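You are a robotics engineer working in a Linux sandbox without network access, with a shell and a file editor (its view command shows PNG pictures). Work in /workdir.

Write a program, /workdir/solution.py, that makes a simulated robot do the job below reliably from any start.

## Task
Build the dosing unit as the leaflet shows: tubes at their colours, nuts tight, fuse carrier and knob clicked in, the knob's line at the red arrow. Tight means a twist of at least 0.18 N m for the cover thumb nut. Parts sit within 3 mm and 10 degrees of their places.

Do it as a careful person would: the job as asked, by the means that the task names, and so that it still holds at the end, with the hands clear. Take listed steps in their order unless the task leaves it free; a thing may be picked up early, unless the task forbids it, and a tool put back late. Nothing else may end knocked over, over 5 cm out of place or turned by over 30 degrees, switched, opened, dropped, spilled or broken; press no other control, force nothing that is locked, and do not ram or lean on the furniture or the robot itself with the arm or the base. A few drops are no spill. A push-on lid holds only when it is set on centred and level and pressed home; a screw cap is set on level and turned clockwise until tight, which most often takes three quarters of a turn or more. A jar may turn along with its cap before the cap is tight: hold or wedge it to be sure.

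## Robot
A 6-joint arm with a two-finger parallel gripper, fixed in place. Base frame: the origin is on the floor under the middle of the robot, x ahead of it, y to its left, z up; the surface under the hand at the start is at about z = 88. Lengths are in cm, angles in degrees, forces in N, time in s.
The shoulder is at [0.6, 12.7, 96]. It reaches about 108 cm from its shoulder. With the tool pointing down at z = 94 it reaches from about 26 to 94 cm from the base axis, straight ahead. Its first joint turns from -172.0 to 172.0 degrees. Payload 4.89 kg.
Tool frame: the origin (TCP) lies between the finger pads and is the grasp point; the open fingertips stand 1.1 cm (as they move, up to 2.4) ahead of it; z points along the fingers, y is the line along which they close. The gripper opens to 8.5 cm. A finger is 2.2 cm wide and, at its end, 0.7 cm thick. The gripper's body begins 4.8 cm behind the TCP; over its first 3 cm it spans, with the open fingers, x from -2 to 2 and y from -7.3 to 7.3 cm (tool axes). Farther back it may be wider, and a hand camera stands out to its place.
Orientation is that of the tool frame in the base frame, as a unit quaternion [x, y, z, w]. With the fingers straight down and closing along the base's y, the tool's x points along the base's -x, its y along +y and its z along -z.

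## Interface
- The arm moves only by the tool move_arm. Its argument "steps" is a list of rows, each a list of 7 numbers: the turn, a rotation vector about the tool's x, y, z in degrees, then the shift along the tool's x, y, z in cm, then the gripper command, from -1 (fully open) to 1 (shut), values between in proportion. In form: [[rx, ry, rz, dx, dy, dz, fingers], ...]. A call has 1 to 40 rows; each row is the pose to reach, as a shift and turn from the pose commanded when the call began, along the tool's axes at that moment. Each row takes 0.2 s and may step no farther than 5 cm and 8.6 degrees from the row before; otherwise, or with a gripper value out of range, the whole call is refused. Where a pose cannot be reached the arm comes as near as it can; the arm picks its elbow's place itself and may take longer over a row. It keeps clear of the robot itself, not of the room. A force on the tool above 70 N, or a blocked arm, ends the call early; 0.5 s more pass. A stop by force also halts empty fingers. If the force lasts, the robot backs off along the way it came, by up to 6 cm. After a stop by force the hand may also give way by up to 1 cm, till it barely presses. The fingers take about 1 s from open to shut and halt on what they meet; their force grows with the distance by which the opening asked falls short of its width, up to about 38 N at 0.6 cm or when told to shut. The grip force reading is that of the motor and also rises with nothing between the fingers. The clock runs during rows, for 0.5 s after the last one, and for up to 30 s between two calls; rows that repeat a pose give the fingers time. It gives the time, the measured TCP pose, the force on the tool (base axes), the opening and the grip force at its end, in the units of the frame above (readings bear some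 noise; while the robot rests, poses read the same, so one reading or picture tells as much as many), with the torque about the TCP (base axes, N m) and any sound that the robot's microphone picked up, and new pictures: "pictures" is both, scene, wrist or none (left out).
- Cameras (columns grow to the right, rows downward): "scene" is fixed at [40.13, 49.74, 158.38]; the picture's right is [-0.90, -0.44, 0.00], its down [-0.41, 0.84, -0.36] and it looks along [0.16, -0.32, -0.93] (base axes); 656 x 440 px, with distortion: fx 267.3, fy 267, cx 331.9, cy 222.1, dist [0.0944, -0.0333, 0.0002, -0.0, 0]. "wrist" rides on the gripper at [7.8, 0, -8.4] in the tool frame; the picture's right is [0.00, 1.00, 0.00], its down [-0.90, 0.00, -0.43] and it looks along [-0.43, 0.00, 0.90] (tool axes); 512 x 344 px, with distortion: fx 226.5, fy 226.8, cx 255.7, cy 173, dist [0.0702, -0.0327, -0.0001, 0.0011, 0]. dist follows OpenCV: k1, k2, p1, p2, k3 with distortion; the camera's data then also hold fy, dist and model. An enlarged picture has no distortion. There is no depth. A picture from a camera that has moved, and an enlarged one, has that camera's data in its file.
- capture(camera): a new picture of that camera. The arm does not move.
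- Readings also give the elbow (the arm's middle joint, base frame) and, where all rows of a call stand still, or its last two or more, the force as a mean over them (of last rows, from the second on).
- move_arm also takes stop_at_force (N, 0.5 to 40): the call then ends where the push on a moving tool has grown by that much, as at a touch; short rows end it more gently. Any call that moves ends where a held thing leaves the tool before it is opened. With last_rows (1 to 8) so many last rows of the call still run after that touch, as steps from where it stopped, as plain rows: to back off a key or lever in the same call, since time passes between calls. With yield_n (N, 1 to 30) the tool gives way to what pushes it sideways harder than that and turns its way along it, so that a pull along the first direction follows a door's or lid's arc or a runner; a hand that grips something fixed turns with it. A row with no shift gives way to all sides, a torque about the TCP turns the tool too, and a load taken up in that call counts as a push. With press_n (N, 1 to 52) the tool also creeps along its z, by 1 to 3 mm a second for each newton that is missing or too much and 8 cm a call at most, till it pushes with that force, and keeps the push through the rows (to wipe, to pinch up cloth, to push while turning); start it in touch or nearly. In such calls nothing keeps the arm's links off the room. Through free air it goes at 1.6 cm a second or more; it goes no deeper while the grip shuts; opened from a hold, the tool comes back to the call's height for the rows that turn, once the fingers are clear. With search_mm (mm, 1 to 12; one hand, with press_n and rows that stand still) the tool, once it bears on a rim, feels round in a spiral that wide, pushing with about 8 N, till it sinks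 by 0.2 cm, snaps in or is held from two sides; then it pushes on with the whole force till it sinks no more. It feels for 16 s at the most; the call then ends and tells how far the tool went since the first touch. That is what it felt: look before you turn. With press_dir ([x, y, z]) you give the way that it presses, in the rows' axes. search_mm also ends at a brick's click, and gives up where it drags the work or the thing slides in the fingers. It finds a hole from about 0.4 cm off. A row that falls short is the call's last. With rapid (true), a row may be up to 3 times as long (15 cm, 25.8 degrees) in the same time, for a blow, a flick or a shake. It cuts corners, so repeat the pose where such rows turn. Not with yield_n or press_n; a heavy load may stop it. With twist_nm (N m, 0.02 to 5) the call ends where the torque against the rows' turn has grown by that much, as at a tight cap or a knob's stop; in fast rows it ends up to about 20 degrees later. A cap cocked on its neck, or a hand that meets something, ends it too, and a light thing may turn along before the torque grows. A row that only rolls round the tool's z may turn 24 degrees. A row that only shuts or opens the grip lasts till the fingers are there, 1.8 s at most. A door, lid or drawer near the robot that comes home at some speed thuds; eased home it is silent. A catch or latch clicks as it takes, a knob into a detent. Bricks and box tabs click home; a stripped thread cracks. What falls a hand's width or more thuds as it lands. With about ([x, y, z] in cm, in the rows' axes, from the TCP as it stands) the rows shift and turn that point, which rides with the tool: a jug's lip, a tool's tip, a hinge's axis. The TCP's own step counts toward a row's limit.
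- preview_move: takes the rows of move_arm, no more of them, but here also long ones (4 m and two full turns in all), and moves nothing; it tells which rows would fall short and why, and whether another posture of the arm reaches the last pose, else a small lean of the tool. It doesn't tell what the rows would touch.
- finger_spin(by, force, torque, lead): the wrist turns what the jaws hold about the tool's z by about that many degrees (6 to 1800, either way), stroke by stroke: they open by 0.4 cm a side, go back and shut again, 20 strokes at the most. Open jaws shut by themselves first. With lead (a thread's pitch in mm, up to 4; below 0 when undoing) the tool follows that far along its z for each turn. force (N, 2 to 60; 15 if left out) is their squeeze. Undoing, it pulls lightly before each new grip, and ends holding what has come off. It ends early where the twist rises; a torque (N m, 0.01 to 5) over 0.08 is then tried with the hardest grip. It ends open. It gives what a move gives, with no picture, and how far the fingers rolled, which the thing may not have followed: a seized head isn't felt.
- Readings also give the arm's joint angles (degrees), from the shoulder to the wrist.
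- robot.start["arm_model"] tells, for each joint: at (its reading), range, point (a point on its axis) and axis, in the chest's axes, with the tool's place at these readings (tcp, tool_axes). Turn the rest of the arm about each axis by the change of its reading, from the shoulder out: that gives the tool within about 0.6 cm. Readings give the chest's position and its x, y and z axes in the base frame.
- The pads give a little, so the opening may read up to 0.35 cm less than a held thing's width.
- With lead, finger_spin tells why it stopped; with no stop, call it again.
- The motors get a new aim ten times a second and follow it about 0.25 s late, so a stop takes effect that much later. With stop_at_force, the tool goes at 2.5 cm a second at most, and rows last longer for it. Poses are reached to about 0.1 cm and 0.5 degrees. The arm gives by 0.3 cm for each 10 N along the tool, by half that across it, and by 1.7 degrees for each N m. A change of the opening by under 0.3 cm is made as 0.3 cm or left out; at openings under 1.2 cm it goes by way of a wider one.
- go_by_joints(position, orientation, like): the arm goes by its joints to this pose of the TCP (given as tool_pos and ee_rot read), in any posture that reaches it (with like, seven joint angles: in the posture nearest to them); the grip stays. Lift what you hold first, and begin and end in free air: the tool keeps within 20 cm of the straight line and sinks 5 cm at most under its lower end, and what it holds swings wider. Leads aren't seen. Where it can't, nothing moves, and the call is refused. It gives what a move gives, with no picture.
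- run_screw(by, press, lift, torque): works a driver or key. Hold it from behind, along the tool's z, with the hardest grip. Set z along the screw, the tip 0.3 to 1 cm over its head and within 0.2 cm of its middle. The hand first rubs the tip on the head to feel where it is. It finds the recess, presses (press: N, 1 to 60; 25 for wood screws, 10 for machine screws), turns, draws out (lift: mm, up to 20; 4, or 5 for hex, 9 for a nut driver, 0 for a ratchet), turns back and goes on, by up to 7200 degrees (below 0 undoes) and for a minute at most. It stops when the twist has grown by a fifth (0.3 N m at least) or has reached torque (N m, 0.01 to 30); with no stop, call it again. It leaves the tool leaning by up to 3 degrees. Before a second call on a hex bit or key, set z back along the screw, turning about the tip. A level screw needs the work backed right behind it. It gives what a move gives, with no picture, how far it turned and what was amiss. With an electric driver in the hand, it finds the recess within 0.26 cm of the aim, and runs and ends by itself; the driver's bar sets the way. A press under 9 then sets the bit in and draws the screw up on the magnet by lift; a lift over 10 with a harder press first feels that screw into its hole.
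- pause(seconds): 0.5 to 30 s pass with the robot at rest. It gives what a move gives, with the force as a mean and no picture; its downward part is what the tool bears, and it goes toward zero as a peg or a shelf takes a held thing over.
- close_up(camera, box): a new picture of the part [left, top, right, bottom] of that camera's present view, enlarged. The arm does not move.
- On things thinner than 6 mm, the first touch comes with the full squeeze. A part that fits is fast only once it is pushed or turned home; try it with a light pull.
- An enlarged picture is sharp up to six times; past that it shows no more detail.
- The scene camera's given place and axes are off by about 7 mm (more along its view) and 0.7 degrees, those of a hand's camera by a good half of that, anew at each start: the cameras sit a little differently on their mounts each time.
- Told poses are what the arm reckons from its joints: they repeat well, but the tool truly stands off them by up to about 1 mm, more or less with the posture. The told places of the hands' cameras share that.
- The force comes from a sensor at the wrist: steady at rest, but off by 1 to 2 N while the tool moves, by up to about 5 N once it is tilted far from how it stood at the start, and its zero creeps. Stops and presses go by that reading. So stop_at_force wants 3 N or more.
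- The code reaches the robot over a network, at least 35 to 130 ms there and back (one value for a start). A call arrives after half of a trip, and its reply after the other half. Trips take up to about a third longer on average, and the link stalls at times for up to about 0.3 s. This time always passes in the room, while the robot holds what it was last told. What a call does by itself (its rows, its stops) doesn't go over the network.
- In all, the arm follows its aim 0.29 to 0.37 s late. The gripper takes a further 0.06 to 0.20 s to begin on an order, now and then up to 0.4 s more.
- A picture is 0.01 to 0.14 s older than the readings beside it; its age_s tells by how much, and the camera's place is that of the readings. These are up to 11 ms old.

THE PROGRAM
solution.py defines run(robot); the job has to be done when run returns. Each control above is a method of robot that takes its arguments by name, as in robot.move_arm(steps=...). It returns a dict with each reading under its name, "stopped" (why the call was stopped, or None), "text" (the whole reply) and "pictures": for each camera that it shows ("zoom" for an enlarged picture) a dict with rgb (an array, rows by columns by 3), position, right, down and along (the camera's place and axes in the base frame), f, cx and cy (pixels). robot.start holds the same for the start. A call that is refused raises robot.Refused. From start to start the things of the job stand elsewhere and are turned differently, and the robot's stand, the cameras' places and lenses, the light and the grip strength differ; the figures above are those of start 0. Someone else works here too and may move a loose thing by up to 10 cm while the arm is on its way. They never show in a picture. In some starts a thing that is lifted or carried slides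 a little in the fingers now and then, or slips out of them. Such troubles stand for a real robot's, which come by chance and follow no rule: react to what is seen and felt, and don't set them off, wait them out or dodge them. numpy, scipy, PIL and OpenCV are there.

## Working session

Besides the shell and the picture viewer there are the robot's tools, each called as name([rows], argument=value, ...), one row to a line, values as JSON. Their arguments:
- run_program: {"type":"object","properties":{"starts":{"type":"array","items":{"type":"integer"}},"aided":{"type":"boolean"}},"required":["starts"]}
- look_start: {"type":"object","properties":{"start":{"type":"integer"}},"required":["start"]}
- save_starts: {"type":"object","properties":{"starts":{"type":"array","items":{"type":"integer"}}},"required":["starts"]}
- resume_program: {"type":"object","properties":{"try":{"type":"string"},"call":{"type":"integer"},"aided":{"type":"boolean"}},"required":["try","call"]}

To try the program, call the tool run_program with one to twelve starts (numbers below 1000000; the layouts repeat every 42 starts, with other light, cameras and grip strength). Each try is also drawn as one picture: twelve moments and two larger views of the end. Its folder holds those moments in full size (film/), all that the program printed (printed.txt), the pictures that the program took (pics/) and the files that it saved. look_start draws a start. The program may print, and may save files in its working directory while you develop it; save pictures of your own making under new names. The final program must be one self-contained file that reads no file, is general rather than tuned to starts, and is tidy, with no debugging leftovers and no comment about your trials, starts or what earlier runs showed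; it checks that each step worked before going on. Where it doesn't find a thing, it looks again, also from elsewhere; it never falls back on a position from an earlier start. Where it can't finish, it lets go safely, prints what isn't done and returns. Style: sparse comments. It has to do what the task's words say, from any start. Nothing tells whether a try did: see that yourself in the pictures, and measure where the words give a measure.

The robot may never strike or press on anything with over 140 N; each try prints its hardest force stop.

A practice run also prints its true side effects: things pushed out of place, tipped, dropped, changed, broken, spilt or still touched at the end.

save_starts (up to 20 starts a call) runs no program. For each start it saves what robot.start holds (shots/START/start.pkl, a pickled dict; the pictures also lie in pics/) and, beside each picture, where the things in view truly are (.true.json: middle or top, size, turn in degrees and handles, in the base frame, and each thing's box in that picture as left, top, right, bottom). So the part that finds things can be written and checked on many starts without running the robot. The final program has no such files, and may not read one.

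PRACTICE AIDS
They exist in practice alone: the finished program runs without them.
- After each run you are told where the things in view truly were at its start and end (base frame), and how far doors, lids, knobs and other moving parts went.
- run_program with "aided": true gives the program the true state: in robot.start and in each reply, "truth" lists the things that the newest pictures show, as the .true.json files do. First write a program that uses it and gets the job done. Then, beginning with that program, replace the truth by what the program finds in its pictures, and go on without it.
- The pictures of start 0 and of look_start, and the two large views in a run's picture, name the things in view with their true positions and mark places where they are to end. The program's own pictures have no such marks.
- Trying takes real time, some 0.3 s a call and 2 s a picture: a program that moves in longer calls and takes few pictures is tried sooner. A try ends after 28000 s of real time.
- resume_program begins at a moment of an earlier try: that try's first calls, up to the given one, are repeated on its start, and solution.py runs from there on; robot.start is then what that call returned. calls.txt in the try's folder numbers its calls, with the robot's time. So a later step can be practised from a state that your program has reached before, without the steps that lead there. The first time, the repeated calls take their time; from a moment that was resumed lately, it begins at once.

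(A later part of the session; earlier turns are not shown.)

```bash
cd /workdir && cat src/b_models.py src/e_bench.py
```

```text
# ---------------------------------------------------------------- the unit, its parts and the hand
# The unit's frame lies on its top at the middle shaft, with x towards the studs.

PUMPS = (11.8, 0.0, -11.8)
STUD, PIN, LABEL = 4.56, 1.8, -7.6
FUSE_AT, KNOB_AT = (-9.4, 5.9), (-9.4, -5.9)
MAT, TABLE = -4.8, -6.0


def pump(y):
    return [Mark(rectangle(LABEL, y, 0.8, 3.3), 0.024), Cylinder(0.89, (0, 0.06), (0, y)),
            Wall(y, (3.7, 4.2), -4.42, (0, 2.6)), Wall(y, (2.78, 3.7), -4.42, (0, 0.8)),
            Box((-6.24, -4.42), (y - 4.19, y + 4.19), (0, 0.8)), Box((-6.24, -5.98), (y - 4.19, y + 4.19), (0.8, 1.16)),
            Box((-0.4, 0.4), (y - 0.25, y + 0.25), (0.06, 1.96)), Cylinder(0.2, (2.1, 3.1), (0, y)),
            Cylinder(0.63, (0, 2.6), (STUD, y)), Cylinder(0.3, (2.6, 3.92), (STUD, y))]


CASE = Box((-11.38, 5.78), (-17.6, 17.6), (MAT, 0), drawn=False)
UNIT = [solid for y in PUMPS for solid in pump(y)] + [
    Cylinder(1.05, (0, 1.15), FUSE_AT, bore=0.687), Cylinder(0.3, (0.2, 1.37), KNOB_AT),
    Mark([(-7.93, -5.9), (-7.33, -6.19), (-7.33, -5.61)], 0.024), CASE]
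BARE_CASE = grid([-10.3, -9.3], [-15, -12, -9, -2, 0, 2, 9, 12, 15], [0])
LABEL_FACE = grid(LABEL + span(0.6, 0.3), span(3, 0.2), [0])

ROTOR = [Cylinder(0.83, (0, 2.0)), Mark(rectangle(0, 0, 0.434, 0.284), 2.0)] + [
    solid for s in (-1, 1) for solid in (Box((0.5 * s, 2.4 * s), (-0.6, 0.6), (0, 0.35), 0.06),
                                         Cylinder(0.25, (0.35, 1.78), (PIN * s, 0)))]
ROLLER = [Cylinder(0.9, (0.03, 1.67), bore=0.284)]
TUBE = [Hose(3.19, 0.44, -4.45, 0.44), Box((-5.84, -4.45), (-3.99, 3.99), (0, 1.65), 0.07)] + [
    Box((-7, -5.84), (2.8 * s, 3.6 * s), (0.05, 0.85), drawn=False) for s in (-1, 1)]
COVER = [Box((-3.995, 5.405), (-4.2, 4.2), (0, 0.3)), Box((-2.89, -1.71), (-1.5, 1.5), (0.2, 1.7), 0.15),
         Mark(rectangle(-2.3, 0, 0.42, 1.38), 0),
         *(Ring(r, z, (x, 0)) for r, x in ((0.257, 0), (0.364, STUD)) for z in (0, 0.3))]
NUT = [Knurl(1.323, 1.205, 18, (0.35, 1.4), bore=0.33), Cylinder(0.68, (0, 0.35)), Ring(0.35, 0)]
KNOB = [Knurl(1.25, 1.138, 14, (0, 1.8), phase=-3), Mark(rectangle(0.624, 0, 0.431, 0.097), 1.8)]
FUSE = [Cylinder(0.645, (0, 1.2)), Cylinder(0.845, (1.2, 2.45))]

# What stands about the unit, as ranges of x and y and a top, for the hand to keep clear of.
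BOARD = Box((-11.95, 19.05), (-40, 40), (TABLE, MAT))
SCALE = [((20.4, 37), (-29.3, -8.8), -5.5), ((19.6, 22), (-25.3, -23), -2), ((21, 37), (-27, -11), -0.5),
         ((22.5, 37), (-26, -12), 5)]
PRINTER = [((17.3, 36), (-58, -40.5), -5.3), ((9.4, 19), (-53.5, -45), -2.6), ((16.5, 19), (-57, -52), 1.5),
           ((18.4, 35), (-55.5, -42.7), 4.3), ((24, 28), (-52, -46), 6.6)]
LEAFLET = [((x, x + 0.5), (-5, 39), TABLE + 2.2 * (x - 20.8)) for x in np.arange(21.1, 38, 0.5)]
STORES = [((32, 38), (-38.5, -32.5), 0), ((-4, 33), (-80, -61), 4), ((22.5, 45), (43.5, 55), 4),
          ((26, 45), (55, 80), 15), ((1, 26), (54.5, 80), 3), ((-15, 1), (55, 80), -3), ((38, 45), (-80, 80), 40)]
EQUIPMENT = [Box(x, y, (TABLE, top)) for x, y, top in SCALE + PRINTER + LEAFLET + STORES]
SHELF = Box((10.2, 99), (-99, 99), (45.5, 99))


class Hold:
    """Where the pads can bear on a part of this width: along the z of any of `frames`, over `length`."""

    def __init__(self, start, top, width, yaws, tips=(0,), frame=np.eye(4)):
        middle = frame @ shift(*start[:2], (start[2] + top) / 2)
        self.frames = np.array([middle @ turn('z', yaw) @ turn('x', tip) for yaw in yaws for tip in tips])
        self.length, self.width = top - start[2], width


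class Kind:
    """A sort of part.

    It is fitted with the first of its `holds`; the others serve to get it out of an awkward place. `looks` are the
    turns at which it looks different, and `side` those when it lies on its side.
    """

    def __init__(self, name, count, solids, colour, holds, looks, side=()):
        self.name, self.count, self.solids, self.colour = name, count, solids, colour
        self.holds, self.looks, self.side = holds, looks, side
        self.dense, self.sparse = cloud(solids, 0.14), cloud(solids, 0.5)
        self.height, self.size = self.dense[:, 2].max() + 0.03, norm(self.dense[:, :2]).max() + 0.02
        self.middle = np.array([0.7, 0, 0.3]) if solids is COVER else holds[0].frames[0, :3, 3]
        self.flat, self.grey, self.zoom = self.size > 4, colour[2][1] < 0.3, min(self.size + 1.8, 7.5)
        self.plain, self.radius = self.grey and not self.flat, norm(self.sparse - self.middle).max()
        centre = shift(*(solids[0].lo + solids[0].hi) / 2)
        self.tooth_turns = [turn('z', 360 * k / 14) for k in range(1, 14) if solids is KNOB]
        self.twins = [np.eye(4), *self.tooth_turns, *(centre @ turn(axis, 180) @ inv(centre) for axis in 'xyz')]
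        self.upright, self.inverted = self.resting(np.eye(4)), self.resting(turn('x', 180))
        self.lying = self.resting(turn('y', -90) @ turn('z', 90))

    def resting(self, turned):
        """The pose at this turn that has the part's middle over the origin and its lowest point level with it."""
        pose = turned @ shift(*-self.middle)
        return shift(z=0.03 - apply(pose, self.dense)[:, 2].min()) @ pose


def end_hold(height):
    return Hold((0, 0, height / 2 - 0.4), height / 2 + 0.4, height, (0, 90, 180, 270), (90, -90))


def round_holds(low, height, width, yaws):
    return [Hold((0, 0, low), height, width, yaws), end_hold(height)]


# Colours are a hue with its tolerance, then ranges of saturation and of brightness against the unit's case.
TUBE_COLOURS = {'blue': (219, 14, (0.45, 1), (0.2, 2)), 'pink': (339, 12, (0.2, 0.6), (0.3, 2)),
                'yellow': (48, 10, (0.55, 1), (0.3, 2))}
RED = (1, 10, (0.55, 1), (0.1, 2))
ORANGE = (23, 9, (0.55, 1), (0.1, 2))
TEAL = (184, 14, (0.45, 1), (0.1, 2))
CLEAR = (190, 55, (0.035, 0.21), (0.3, 2))
BLACK = (0, 180, (0, 0.2), (0, 0.45))
STEEL = (0, 180, (0, 0.14), (0.35, 2))

AROUND, FINELY = range(0, 360, 15), np.arange(84) * 360 / 84
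TUBE_HOLDS = [Hold((-5.145, 0, 0.75), 1.65, 1.4, (-90, 90)), Hold((-5.145, 0, 0.1), 1.2, 7.98, (0, 180)),
              *(Hold((-2.4, y, 0.3), 0.6, 0.85, (0, 180)) for y in (-3.19, 3.19))]
ROTOR_HOLDS = [Hold((0, 0, 0.7), 2, 1.6, (0, 180)), Hold((0, 0, 0.7), 1.8, 4.1, (-90, 90)),
               Hold((0, 0, 0), 0.35, 4.8, (-90, 90)), end_hold(2),
               *(Hold((x, 0, 0.8), 1.8, 0.5, (0, 180)) for x in (-2.2, 2.2))]
COVER_HOLDS = [Hold((-2.3, 0, 0.7), 1.7, 1.2, (-90, 90)), Hold((-2.3, 0, 0.7), 1.7, 3, (0, 180)),
               Hold((-2.6, 0, 0), 0.3, 8.4, (0, 180))]
ROLLER_HOLDS = round_holds(0.8, 1.67, 1.78, AROUND)
NUT_HOLDS = round_holds(0.4, 1.4, 2.5, range(0, 360, 20))
KNOB_HOLDS = round_holds(0.5, 1.8, 2.4, AROUND)
FUSE_HOLDS = round_holds(1.5, 2.45, 1.7, AROUND) + [Hold((0, 0, 0), 0.7, 1.3, AROUND)]
KINDS = {kind.name: kind for kind in (
    *(Kind(name + ' tube', 1, TUBE, colour, TUBE_HOLDS, FINELY) for name, colour in TUBE_COLOURS.items()),
    Kind('rotor', 3, ROTOR, ORANGE, ROTOR_HOLDS, range(0, 180, 9)),
    Kind('knob', 1, KNOB, TEAL, KNOB_HOLDS, FINELY),
    Kind('fuse', 1, FUSE, RED, FUSE_HOLDS, [0], range(0, 360, 12)),
    Kind('cover', 3, COVER, CLEAR, COVER_HOLDS, FINELY),
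    Kind('nut', 3, NUT, BLACK, NUT_HOLDS, range(-8, 9, 4)),
    Kind('roller', 6, ROLLER, STEEL, ROLLER_HOLDS, [0], range(-84, 90, 12)))}


def fingertip(width):
    """How far the fingertips stand ahead of the TCP at this opening."""
    return np.sqrt(5.749 ** 2 - (width / 2 - 0.56) ** 2) - 3.33


def hand(width):
    h, t = width / 2, fingertip(width)
    sides = [(Box((-1.14, 1.14), (s * (h - 0.03), s * (h + 0.8)), (t - 3.8, t + 0.02)),
              Box((-0.75, 0.75), (s * h, s * (h + 1.7)), (t - 5, t - 0.35)),
              Box((-1.5, 1.5), (s * (h + 0.1), s * (h + 2.3)), (t - 7, t - 3.8)),
              Box((-2, 2), (s * h * 0.6, s * 7.3), (-9, t - 5.6))) for s in (-1, 1)]
    return [*sides[0], *sides[1], Box((-3.8, 3.8), (-3.8, 3.8), (-14, -7.2))]


@functools.lru_cache
def fingers(width):
    """Points of the pads, with their rounded corners, and of the linkage behind them."""
    h, t = width / 2, fingertip(width)
    pad = [Box((-x, x), (h, h + y), (t - 3, t - z)) for x, y, z in ((1.14, 0.68, 0.1), (0.7, 1.3, 0.55))]
    linkage = [(h + 1.4, t - 3), (h + 2.6, t - 4.4), (h + 3.2, t - 4.8), (6.3 + h / 6, -6.5 - h / 2)]
    profile = np.vstack([np.linspace(a, b, n) for a, b, n in zip(linkage, linkage[1:], (4, 2, 9))])
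    half = np.vstack([cloud(pad, 0.6), grid(span(0.9, 0.45), [h, h + 0.3, h + 0.6], [t])]
                     + [np.c_[x * np.where(profile[:, 1] > t - 4, 0.75, 1.45), profile] for x in span(1, 0.5)])
    return np.vstack([half, half * (1, -1, 1)])


LENS = (7.7, 0, -8.5)
BODY = cloud([Cylinder(4.2, (-22, -7.5)), Box((-1.5, 1.5), (-2, 2), (-7, -1.8)),
              Box((4, 9.2), (-1.6, 1.6), (-12, -7)), Box((-6.3, -4), (-2, 2), (-14, -9))], 1.8)
# ---------------------------------------------------------------- finding the parts


class Part:
    def __init__(self, kind, pose, support=1.0):
        self.kind, self.pose, self.support = kind, pose, support
        self.at, self.model, self.astray = apply(pose, kind.middle), (kind.solids, pose), False

    @property
    def sure(self):
        return self.support > (0.79 if self.kind.name == 'roller' else 0.62)

    def covers(self, point, margin=0.5):
        return norm((apply(self.pose, self.kind.sparse) - point)[:, :2]).min() < margin


def ground(points, margin=0.0):
    xy = points[..., :2]
    over = [((xy > box.lo[:2] - margin) & (xy < box.hi[:2] + margin)).all(-1) for box in (CASE, BOARD)]
    return np.select(over, (0, MAT), TABLE)


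def tippings(kind, pose):
    """How a flat part at this level pose may come to rest aslant, on an edge or on its own bumps."""
    points = apply(pose, kind.dense[::13])
    middle = points.mean(0)
    rows, poses = np.c_[(points - middle)[:, :2], np.ones(len(points))], []
    for margin, share in ((0, 0), (0, 0.5), (0.7, 0)):
        floor = ground(points, margin)
        weight = [*share * rows[floor == floor.min(), :2].mean(0), 1]
        a, b, rise = linprog(weight, -rows, points[:, 2] - floor, bounds=(None, None)).x
        slanted = from_vector(np.r_[middle + (0, 0, rise), np.degrees([b, -a, 0])]) @ shift(*-middle) @ pose
        if 0.02 < np.hypot(a, b) < 0.5 and not any(within(slanted, other, 0.1, 1) for other in poses):
            poses.append(slanted)
    return poses


def distinct(scored, count):
    poses = []
    for _, pose in scored:
        if len(poses) < count and not any(within(pose, other, 1, 30) for other in poses):
            poses.append(pose)
    return poses


def rectangles(dx, dy, step):
    corners = np.c_[rectangle(0, 0, dx, dy), np.zeros(4)]
    return [loop(apply(turn('z', yaw), corners)[:, :2], 0, 0.2) for yaw in range(0, 180, step)]


class Finder:
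    def __init__(self, white):
        self.white = white

    def tint(self, kind, view, point):
        """How much of the picture about this point has the kind's colour."""
        radius = (2.6 if kind.name == 'cover' else 0.55) * view.scale(point)
        ring = np.clip(view.project(point) + arc(0, 0, 0, radius, 1)[:, :2], 0, view.size - 1)
        return tinted(sample(view.smooth, ring[None]) / self.white, kind.colour, 0 if kind.grey else 0.35).mean()

    def spill(self, kind, view, point):
        """The same just beyond the outline of a part that is there."""
        ring = point + (kind.radius + 0.25) * unit(np.cross(point - view.eye, arc(0, 0, 0, 1, 0.15)[:, :3]))
        return tinted(view.colours(ring) / self.white, kind.colour).mean()

    def leads(self, kind, view, known, astray):
        """Pixels where a part of this kind may be, besides the known ones."""
        if not kind.grey:
            mask = np.uint8(tinted(view.smooth / self.white, kind.colour))
            for part in known:
                hull = cv2.convexHull(np.int32(np.clip(view.project(apply(part.pose, kind.sparse)), -999, 999)))
                cv2.polylines(cv2.fillConvexPoly(mask, hull, 0), [hull], True, 0, int(0.6 * view.scale(part.at)) + 1)
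            _, _, stats, middles = cv2.connectedComponentsWithStats(mask)
            return [middle for middle, area in zip(middles[1:], stats[1:, cv2.CC_STAT_AREA])
                    if area > (4 if kind.flat else 0.7) * view.scale(view.on_plane(middle, MAT)) ** 2]
        if kind.flat:
            shapes, rise, share = [(rectangles(4.7, 4.2, 4) + rectangles(4.5, 4, 4), 0.25)], 0.3, 0.6 if astray else 0.8
        else:
            shapes, rise, share = [([arc(0, 0, 0, kind.size, 0.1)], 0.25)], kind.height, 0.5
            shapes += [(rectangles(kind.size, kind.height / 2, 15), 0.36)] * astray
        points = [point for z in [MAT + rise] + [3] * astray for outlines, least in shapes
                  for point in spot_outlines(view, outlines, z, least) if self.tint(kind, view, point) > share]
        pixels = [view.project(point + (0, 0, kind.middle[2] - rise)) for point in points]
        return [pixel for k, pixel in enumerate(pixels) if all(norm(pixel - other) > 7 for other in pixels[:k])]

    def examine(self, kind, view, lead, astray):
        """The part resting on a level top that best explains the picture about a lead."""
        pixel, found = view.project(lead), []
        rests = [(kind.upright, kind.looks), (kind.lying, kind.side)] + [(kind.inverted, kind.looks)] * astray
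        for floor, (rest, yaws) in itertools.product([MAT, TABLE] + [0] * astray, rests):
            at = view.on_plane(pixel, floor + apply(rest, kind.middle)[2])
            if not len(yaws) or floor not in (ground(at, -1), ground(at, 1)):
                continue
            poses = [shift(*at[:2], floor) @ turn('z', yaw) @ rest for yaw in yaws]
            if kind.flat:
                found += self.fit_flat(kind, view, distinct(scan(kind.solids, poses, view, 1.5, 0.3), 4))
                continue
            for pose in distinct(scan(kind.solids, poses, view, 1.05), 2):
                pose = fit(kind.solids, pose, view, [0.3, 0.3, 0.02, 0.1, 0.1, 10], frame=pose @ inv(rest))
                if floor in (ground(apply(pose, kind.middle), margin) for margin in (-0.6, 0.6)):
                    found.append(pose)
        return self.likeliest(kind, view, found)

    def examine_anyhow(self, kind, view, lead, relief, guesses):
        """The same for a part that may lie tilted, upside down or on other things."""
        poses, scored = list(guesses), scan_all_turns(kind, view, lead)
        for low, high, count in ((0, 25, 3), (25, 120, 3), (120, 180, 2)):
            poses += distinct([found for found in scored if low <= tilt(found[1]) <= high], count)
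        for rest in (kind.upright, kind.inverted) if kind.flat and ground(lead, 3) == 0 else ():
            on_housing = shift(*view.on_plane(view.project(lead), 2.7))
            turned = [on_housing @ turn('z', yaw) @ rest for yaw in kind.looks]
            poses += distinct(scan(kind.solids, turned, view, 4, 0.2), 4)
        for reach in (0.8, 0.5, 0.25) if kind.flat else (0.3, 0.2):
            poses = [fit(kind.solids, pose, view, [0.5, 0.5, 0.5, 8, 8, 8], reach, pose @ shift(*kind.middle))
                     for pose in poses]
        if len(kind.looks) == 1:
            poses = [pose @ turn('z', heading(pose[2]) - 90) for pose in poses]
        clouds = apply_each(np.array(poses), kind.sparse)
        return self.likeliest(kind, view, [pose for pose, points in zip(poses, clouds)
                                           if relief.bears(points) and view.sees(points).mean() > 0.6])

    def likeliest(self, kind, view, poses):
        """A part that is upside down, or a ring seen side on, shows fewer of its marks and has to fit better."""
        parts = [Part(kind, np.eye(4), 0)]
        for pose in (pose @ twin for pose in poses for twin in kind.twins):
            part, points = Part(kind, pose, view.support(kind.solids, pose)), apply(pose, kind.sparse)
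            side_on = kind.plain and abs(unit(view.eye - part.at) @ pose[:3, 2]) < 0.25
            if side_on:
                part.support -= 0.11 * kind.size
            elif tilt(pose) > 120:
                part.support -= 0.04 if kind.flat or kind.name == 'nut' else 0.1
            buried = np.any([box.contains(points + (0, 0, 0.4)) for box in (CASE, *EQUIPMENT)], 0).mean()
            stands_out = kind.count > 1 or kind.flat or self.spill(kind, view, part.at) < 0.15
            if self.tint(kind, view, part.at) > 0.35 and stands_out and buried < 0.25:
                parts.append(part)
        return max(parts, key=lambda part: part.support)

    @staticmethod
    def fit_flat(kind, view, level):
        poses = []
        for pose in level:
            for rest in [pose] + tippings(kind, pose):
                seen = view.on_plane(view.project(pose[:3, 3]), rest[2, 3])
                poses += [shift(*seen - rest[:3, 3]) @ rest @ turn('z', yaw) for yaw in (-3, 0, 3)]
        poses = distinct(scan(kind.solids, poses, view, 0.6, 0.2), 2) if poses else []
        for reach in (0.5, 0.25):
            poses = [fit(kind.solids, pose, view, [0.3, 0.3, 0.2, 2, 2, 3], reach) for pose in poses]
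        return poses
```

```bash
cd /workdir && cat src/c_vision.py src/d_arm.py
```

```text
# ---------------------------------------------------------------- fitting models to pictures


def sample(image, uv, mode=cv2.INTER_LINEAR):
    return cv2.remap(image, np.float32(uv), None, mode)


class View:
    """An undistorted picture with its camera and the (solids, pose) pairs that block its sight."""

    def __init__(self, picture, origin=np.eye(4), mount=np.eye(4), blockers=()):
        axes = Rotation.from_matrix(np.array([picture[k] for k in ('right', 'down', 'along')]).T)
        told = from_vector(np.r_[picture['position'], axes.as_rotvec(degrees=True)])
        self.camera, self.blockers = inv(origin) @ told @ mount, list(blockers)
        self.rgb, self.f, self.centre = picture['rgb'], picture['f'], np.array([picture['cx'], picture['cy']])
        self.size = np.array(self.rgb.shape[1::-1])
        self.smooth = cv2.GaussianBlur(np.float32(self.rgb), (0, 0), 1.0)
        self.gx, self.gy = cv2.Sobel(self.smooth, -1, 1, 0) / 8, cv2.Sobel(self.smooth, -1, 0, 1) / 8
        self.light = cv2.GaussianBlur(self.smooth.mean(2), (0, 0), 3) + 40

    @property
    def eye(self):
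        return self.camera[:3, 3]

    def project(self, points):
        p = apply(inv(self.camera), points)
        return p[..., :2] / np.maximum(p[..., 2:], 1e-3) * self.f + self.centre

    def scale(self, point):
        """Pixels per cm at this point."""
        return self.f / norm(point - self.eye)

    def on_plane(self, pixel, z):
        ray = self.camera[:3, :3] @ np.r_[(pixel - self.centre) / self.f, 1]
        return self.eye + ray * (z - self.eye[2]) / min(ray[2], -1e-3)

    def colours(self, points):
        return sample(self.smooth, self.project(points)[None])

    def sees(self, points):
        uv = self.project(points)
        seen = ((uv > 4) & (uv < self.size - 5)).all(1)
        for solids, pose in self.blockers:
            seen[seen] = ~hidden(solids, apply(inv(pose), points[seen]), apply(inv(pose), self.eye))
        return seen

    def outline(self, solids, pose, spacing=5):
        """The model's edges that face the camera, in its own frame."""
        eye = apply(inv(pose), self.eye)
        edges = np.vstack([s.edges(eye, spacing / self.scale(pose[:3, 3])) for s in solids if s.drawn])
        return edges[~hidden(solids, edges[:, :3], eye)]

    def normals(self, edges, pose):
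        uv = self.project(apply(pose, edges[:, :3]))
        along = unit(self.project(apply(pose, edges[:, :3] + 0.01 * edges[:, 3:])) - uv)
        return uv, np.c_[-along[:, 1], along[:, 0]]

    def offsets(self, uv, normal, reach):
        """Distance in pixels to the likeliest edge along each normal, and that edge's strength."""
        steps, along = span(reach + 1, 0.5), np.c_[normal[:, 1], -normal[:, 0]]
        line = uv[:, None] + steps[:, None] * normal[:, None]
        gx, gy = (sum(sample(g, line + k * along[:, None], cv2.INTER_CUBIC) for k in (-1.5, 0, 1.5)) / 3
                  for g in (self.gx, self.gy))
        across, askew = (norm(gx * d[:, None, :1] + gy * d[:, None, 1:]) for d in (normal, along))
        strength = ((across - 1.5 * askew) / (sample(self.light, line) + 1e-3))[:, 1:-1]
        before, middle, after = across[:, :-2], across[:, 1:-1], across[:, 2:]
        strength[(middle <= before) | (middle < after) | (strength < 0.012)] = 0
        best = np.arange(len(uv)), np.argmax(np.sqrt(strength) * np.exp(-0.85 * (steps[1:-1] / reach) ** 2), 1)
        a, b, c = before[best], middle[best], after[best]
        return steps[best[1] + 1] + np.clip(0.25 * (a - c) / (a - 2 * b + c - 1e-9), -0.5, 0.5), strength[best]

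    def measure(self, solids, pose, reach):
        """Edge offsets, their weights, and their derivatives by the model's and the camera's pose."""
        edges = self.outline(solids, pose)
        edges = edges[self.sees(apply(pose, edges[:, :3]))]
        if not len(edges):
            return np.zeros(0), np.zeros(0), np.zeros((0, 12))
        uv, normal = self.normals(edges, pose)
        offset, strength = self.offsets(uv, normal, reach)
        relative = inv(self.camera) @ pose
        p = apply(relative, edges[:, :3])
        by_point = self.f / p[:, 2:] * np.c_[normal, -(normal * p[:, :2]).sum(1) / p[:, 2]]
        by_model = by_point @ relative[:3, :3]
        slope = np.c_[by_model, np.radians(np.cross(edges[:, :3], by_model)),
                      -by_point, -np.radians(np.cross(p, by_point))]
        return offset, strength, slope

    def support(self, solids, pose):
        """The share of the model's edges in sight that the picture bears out."""
        tolerance = 0.6 + 0.02 * self.scale(pose[:3, 3])
        offset, strength, _ = self.measure(solids, pose, 2 * tolerance)
        return np.sum((strength > 0) & (np.abs(offset) < tolerance)) / (len(offset) + 2)


def weights(offset, strength, reach):
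    return np.minimum(strength / 0.06, 1) / (1 + (4 * offset / reach) ** 2) ** 2


def fit(solids, pose, view, spread, reach=0.3, frame=None):
    """Refines a pose that is good to `reach`; `spread` is how far it may shift and turn in `frame`."""
    frame = pose if frame is None else frame
    inside, moved, prior = inv(frame) @ pose, np.zeros(6), np.diag(np.array(spread, float) ** -2)
    carry = np.array([to_vector(inv(inside) @ from_vector(1e-4 * e) @ inside) / 1e-4 for e in np.eye(6)]).T
    for share in (1, 0.8, 0.6, 0.4, 0.25, 0.15, 0, 0):
        pixels = max(2.5, share * reach * view.scale(pose[:3, 3]))
        offset, strength, slope = view.measure(solids, pose, pixels)
        J = slope[:, :6] @ carry
        weighted = J.T * weights(offset, strength, pixels) * (2.5 / pixels) ** 2
        moved += np.linalg.solve(prior + weighted @ J, weighted @ offset - prior @ moved)
        pose = frame @ from_vector(moved) @ inside
    return pose


def fit_mount(pose, views):
    """The unit's pose and the wrist camera's error of mounting, from views at several tilts."""
    H, g = np.diag(np.array([2, 2, 2, 0.001, 0.001, 2, 1, 1, 1, 1, 1, 1]) ** -2.0), np.zeros(12)
    jitter = np.diag(np.array([0.03, 0.03, 0.03, 0.1, 0.1, 0.1]) ** -2.0)
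    for view in views:
        for _, seen in scan(UNIT, [pose @ shift(z=z) for z in span(0.8, 0.4)], view, 1.5)[:1]:
            seen = fit(UNIT, seen, view, [0.5, 0.5, 0.5, 1, 1, 1], 0.4)
            offset, strength, slope = view.measure(UNIT, seen, 2.5)
            own = slope.T * weights(offset, strength, 2.5) * 10 @ slope
            own -= own[:, 6:] @ np.linalg.solve(own[6:, 6:] + jitter, own[6:])
            H, g = H + own, g + own[:, :6] @ to_vector(inv(pose) @ seen)
    step = np.linalg.solve(H, g)
    return pose @ from_vector(step[:6]), from_vector(step[6:])


def edge_field(image, blur):
    """Edge directions as doubled-angle vectors, about 1 long on any clear edge."""
    image = cv2.GaussianBlur(image, (0, 0), blur)
    gx, gy = cv2.Sobel(image, -1, 1, 0) / 8, cv2.Sobel(image, -1, 0, 1) / 8
    xx, yy, xy = (gx * gx).sum(2), (gy * gy).sum(2), (gx * gy).sum(2)
    size, faint = np.sqrt(xx + yy) + 1e-6, 0.05 * (image.mean(2) + 40) / np.hypot(1.3, blur)
    return np.float32(np.dstack([xx - yy, 2 * xy]) / (size * (size + faint))[..., None])


def doubled(normals):
    return np.c_[normals[:, 0] ** 2 - normals[:, 1] ** 2, 2 * normals[:, 0] * normals[:, 1]]


def scan(solids, poses, view, reach, step=0.15, axes=np.eye(3)[:2]):
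    """These poses, each at its best shift along the axes, with their scores, best first."""
    field = edge_field(view.smooth, 0.5 * step * view.scale(poses[0][:3, 3]))
    shifts, found = grid(*[span(reach, step)] * len(axes)) @ axes, []
    for pose in poses:
        edges = view.outline(solids, pose, max(3, 0.35 * view.scale(pose[:3, 3])))
        count = len(edges)
        edges = edges[view.sees(apply(pose, edges[:, :3]))]
        if len(edges) > 8:
            values = sample(field, view.project(apply(pose, edges[:, :3]) + shifts[:, None]))
            score = (values * doubled(view.normals(edges, pose)[1])).sum((1, 2)) / (max(len(edges), count / 2) + 5)
            found.append((score.max(), shift(*shifts[score.argmax()]) @ pose))
    return sorted(found, key=lambda f: -f[0])


def scan_all_turns(kind, view, point):
    """Poses of a part that lies anyhow about a point, with their scores, best first."""
    cell, half, reach = max(kind.radius / 20, 0.12), 32, 12
    ray = point - view.eye
    right = unit(np.cross(view.camera[:3, 1], ray))
    axes = dict(right=right, down=np.cross(unit(ray), right), along=unit(ray))
    steps = span((half + reach) * cell, cell / 3)
    plane = point + grid(steps, steps) @ [axes['down'], right]
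    patch = View(dict(axes, position=view.eye, f=norm(ray) / cell, cx=0, cy=0,
                      rgb=sample(view.smooth, view.project(plane).reshape(len(steps), -1, 2))))
    seen = ndimage.minimum_filter(view.sees(plane).reshape(len(steps), -1), 9)
    field = (edge_field(patch.smooth, 1.7) * seen[..., None])[::3, ::3]
    windows = np.lib.stride_tricks.sliding_window_view(field, (2 * reach + 1,) * 2, (0, 1))
    shifted = windows.reshape(-1, (2 * reach + 1) ** 2)
    # Rolls about the line of sight and changes of distance are complex factors on the outline.
    factors, found = np.outer(np.exp(1j * np.radians(range(0, 360, 6))), [0.93, 1, 1.07, 1.15]).reshape(-1, 1), []
    for pitch in (pitch for pitch in range(6, 180, 12) if abs(pitch - 90) > 20 or not kind.flat):
        for yaw in kind.looks[::int(len(kind.looks) / 32 / np.sin(np.radians(pitch))) + 1]:
            model = turn('y', pitch) @ turn('z', yaw) @ shift(*-kind.middle)
            pose = patch.camera @ shift(z=norm(ray)) @ model
            uv, normal = (v @ [1, 1j] for v in patch.normals(patch.outline(kind.solids, pose, 1.5), pose))
            at, values = (factors * uv).ravel(), (factors / abs(factors) * normal) ** 2 / (len(uv) + 15)
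            row, column = (np.int32(np.clip(np.round(v) + half, 0, 2 * half)) for v in (at.imag, at.real))
            index = 2 * (row * (2 * half + 1) + column)[:, None] + [0, 1]
            entries = np.float32(values.view(float)).ravel(), index.ravel(), np.arange(len(factors) + 1) * 2 * len(uv)
            scores = sparse.csr_matrix(entries, (len(factors), len(shifted))) @ shifted
            k, i, j = np.unravel_index(scores.argmax(), (len(factors), *windows.shape[3:]))
            place = shift(*np.array([(j - reach) * cell, (i - reach) * cell, norm(ray)]) / abs(factors[k]))
            found.append((scores.max(), patch.camera @ place @ turn('z', np.angle(factors[k, 0], True)) @ model))
    return sorted(found, key=lambda f: -f[0])


def peaks(score, least, spacing):
    found = np.argwhere((score > least) & (score == ndimage.maximum_filter(score, spacing)))
    return found[np.argsort(-score[tuple(found.T)])]


def spot_outlines(view, outlines, z, least, cell=0.15):
    """Places on a level plane where one of these flat outlines shows."""
    axis = span(36, cell)
    plane = (grid(axis, axis, [z]) + [*view.eye[:2], 0]).reshape(len(axis), -1, 3)
    uv = view.project(plane)
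    inside = ndimage.minimum_filter(((uv > 0) & (uv < view.size - 1)).all(2), 7)
    window = ndimage.find_objects(np.uint8(inside))[0]
    field, best = edge_field(sample(view.smooth, uv[window]), 1.0) * inside[window][..., None], 0
    for edges in outlines:
        cells = np.int32(np.round(edges[:, :2] / cell))
        half = np.abs(cells).max()
        kernel = np.zeros((2 * half + 1, 2 * half + 1, 2), np.float32)
        np.add.at(kernel, tuple(cells.T + half), doubled(edges[:, 3:5] * [1, -1]) / len(edges))
        best = np.maximum(best, sum(cv2.filter2D(field[..., k], -1, kernel[..., k], borderType=cv2.BORDER_CONSTANT)
                                    for k in (0, 1)))
    return [plane[window][i, j] for i, j in peaks(best, least, 2 * half)[:25]]


def tinted(image, colour, sheen=0.0):
    """Which pixels of a white-balanced image have this colour, allowing for a sheen that pales it."""
    hue, saturation, value = cv2.split(cv2.cvtColor(image, cv2.COLOR_RGB2HSV))
    middle, tolerance, (s0, s1), (v0, v1) = colour
    shaded = (s0 * (1 - sheen) <= saturation) & (saturation <= s1) & (v0 <= value) & (value <= v1)
    return shaded & (np.abs(wrap(hue - middle)) <= tolerance)


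def label_colours(labels):
    """The order of the tubes' colours that matches these labels best."""
    def match(names):
        return sum(tinted(label, TUBE_COLOURS[name]).sum() for label, name in zip(labels, names))

    return max(itertools.permutations(TUBE_COLOURS), key=match)


def spot_unit(view, height):
    """Where the dark pump housings on their light case match the picture best."""
    cell = 0.5
    xs, ys = np.arange(-10.5, 5.1, cell), span(17, cell)
    plan = grid(xs, ys, [0.5])
    dark = np.any([solid.contains(plan) for solid in bodies(UNIT)], 0)
    template = cv2.GaussianBlur(np.float32(~dark).reshape(len(xs), -1), (0, 0), 1.2)
    axis = span(110, cell)
    floor, grey, found = grid(axis, axis, [1]), view.smooth.mean(2), []
    for yaw in range(-90, 91, 5):
        frame = shift(z=height) @ turn('z', yaw)
        image = sample(grey, view.project(apply(frame, floor)).reshape(len(axis), -1, 2))
        score = cv2.matchTemplate(cv2.GaussianBlur(image, (0, 0), 0.8), template, cv2.TM_CCOEFF_NORMED)
        score[cv2.matchTemplate(np.float32(image == 0), np.ones_like(template), cv2.TM_CCORR) > 0.2 * template.size] = 0
        i, j = np.unravel_index(score.argmax(), score.shape)
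        found.append((score[i, j], frame @ shift(axis[i] - xs[0], axis[j] - ys[0])))
    return max(found, key=lambda f: f[0])
# ---------------------------------------------------------------- the arm

SHOULDER = (6.0, 0.0, 96.0)
OPEN, ROLL_LIMIT = 8.5, 168


def down(position, yaw, lean=0.0):
    """The tool pointing down, leaning towards `yaw`, which is where its camera looks."""
    return shift(*position) @ turn('z', yaw) @ turn('y', 180 - lean)


def backed(pose, distance):
    """This pose drawn back as steeply upward as the fingers allow."""
    return shift(*distance * unit((0, 0, 1) - pose[2, 1] * pose[:3, 1])) @ pose


def posture(poses, shoulder):
    """For tool poses: the arm's spare reach, its last joint's angle, and the middles of its wrist joints."""
    x, z = poses[..., :3, 0], poses[..., :3, 2]
    wrist = poses[..., :3, 3] - 24.2 * z
    out = wrist - shoulder
    swing = np.arctan2(out[..., 1], out[..., 0]) - np.arcsin(13.33 / np.maximum(norm(out[..., :2]), 14))
    side = np.stack([-np.sin(swing), np.cos(swing), 0 * swing], -1)
    link = unit(np.cross(z, side))
    joints = np.stack([wrist, wrist - 10 * link, wrist - 10 * link - 13.33 * side], -2)
    roll = np.degrees(np.arctan2((np.cross(x, link) * z).sum(-1), -(link * x).sum(-1)))
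    return 81.7 - norm(joints[..., 2, :] - shoulder), roll, joints


class Arm:
    """The robot, with all poses in the frame `origin`; `slack` leads from the tool's measured pose to its aim."""

    def __init__(self, robot):
        self.robot, self.reply, self.asked = robot, robot.start, OPEN
        self.origin, self.mount, self.slack, self.heard = np.eye(4), np.eye(4), np.eye(4), ''
        self.lens = View(robot.capture(camera='wrist')['pictures']['wrist'])
        self.camera = inv(self.pose) @ self.lens.camera

    @property
    def pose(self):
        axes = Rotation.from_quat(self.reply['ee_rot']).as_rotvec(degrees=True)
        return inv(self.origin) @ from_vector(np.r_[self.reply['tool_pos'], axes])

    @property
    def shoulder(self):
        return apply(inv(self.origin), SHOULDER)

    @property
    def width(self):
        return self.reply['gripper_width']

    @property
    def yaw(self):
        return heading(self.pose[:, 1]) - 90

    @property
    def roll(self):
        return self.reply['joint angles'][-1]

    def send(self, steps, width=None, **options):
        """Runs steps of shift and turn; tells whether nothing stopped them."""
        self.asked = self.asked if width is None else width
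        command = float(np.clip(1 - 2 * self.asked / OPEN, -1, 1))
        aim = self.pose @ self.slack @ from_vector(steps[-1])
        self.reply = self.robot.move_arm(steps=[[*np.roll(step, 3).tolist(), command] for step in steps], **options)
        self.heard += ' '.join(line for line in self.reply['text'].splitlines() if line.startswith('heard'))
        arrived = not self.reply['stopped'] and within(self.pose, aim, 0.3, 2)
        self.slack = from_vector(0.8 * arrived * to_vector(inv(self.pose) @ aim))
        return not self.reply['stopped']

    def move(self, *goals, width=None, step=4.5, rest=0, **options):
        """Moves in straight lines through the goals; tells whether nothing stopped it."""
        path = [self.pose @ self.slack]
        for goal in goals or path[:]:
            v = to_vector(inv(path[-1]) @ goal)
            n = int(max(norm(v[:3]) / step, norm(v[3:]) / 8)) + 1
            path += [path[-1] @ from_vector(v * (k + 1) / n) for k in range(n)]
        now, later, back = path[1:35], path[35:], inv(path[0])
        if not self.send([to_vector(back @ pose) for pose in now + now[-1:] * rest], width, **options):
            return False
        if not within(self.pose, now[-1], 2.5, 5):
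            return False
        return not later or self.move(*later, step=step, rest=rest, **options)

    def spin(self, degrees, width, step=23, lead=0.0, **options):
        """Sets the opening, then rolls about the tool's axis, advancing by `lead` each turn."""
        angles = np.linspace(0, degrees, int(abs(degrees) / step) + 2)
        return self.send([[0, 0, lead * a / 360, 0, 0, a] for a in angles], width, **options)

    def twist(self):
        """The torque about the vertical, at rest."""
        self.reply = self.robot.pause(seconds=0.5)
        return self.reply['wrist_torque'][2]

    def look(self, point=None, radius=None, blockers=()):
        """A picture from the wrist, enlarged about a point if one is given."""
        size = self.lens.size
        box = 0, 0, *size
        if point is not None:
            self.lens.camera = self.pose @ self.camera @ self.mount
            depth = max(apply(inv(self.lens.camera), point)[2], 1)
            half = size * np.clip(radius * self.lens.f / depth / size[1], 1 / 12, 1 / 2)
            middle = np.clip(self.lens.project(point), half, size - half)
            box = *(middle - half), *(middle + half)
        picture = self.robot.close_up(camera='wrist', box=[float(v) for v in box])['pictures']['zoom']
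        return View(picture, self.origin, self.mount, [(hand(self.width), self.pose), *blockers])

    def overview(self):
        height, width = self.robot.start['pictures']['scene']['rgb'].shape[:2]
        return View(self.robot.close_up(camera='scene', box=[0, 0, width, height])['pictures']['zoom'], self.origin)
```

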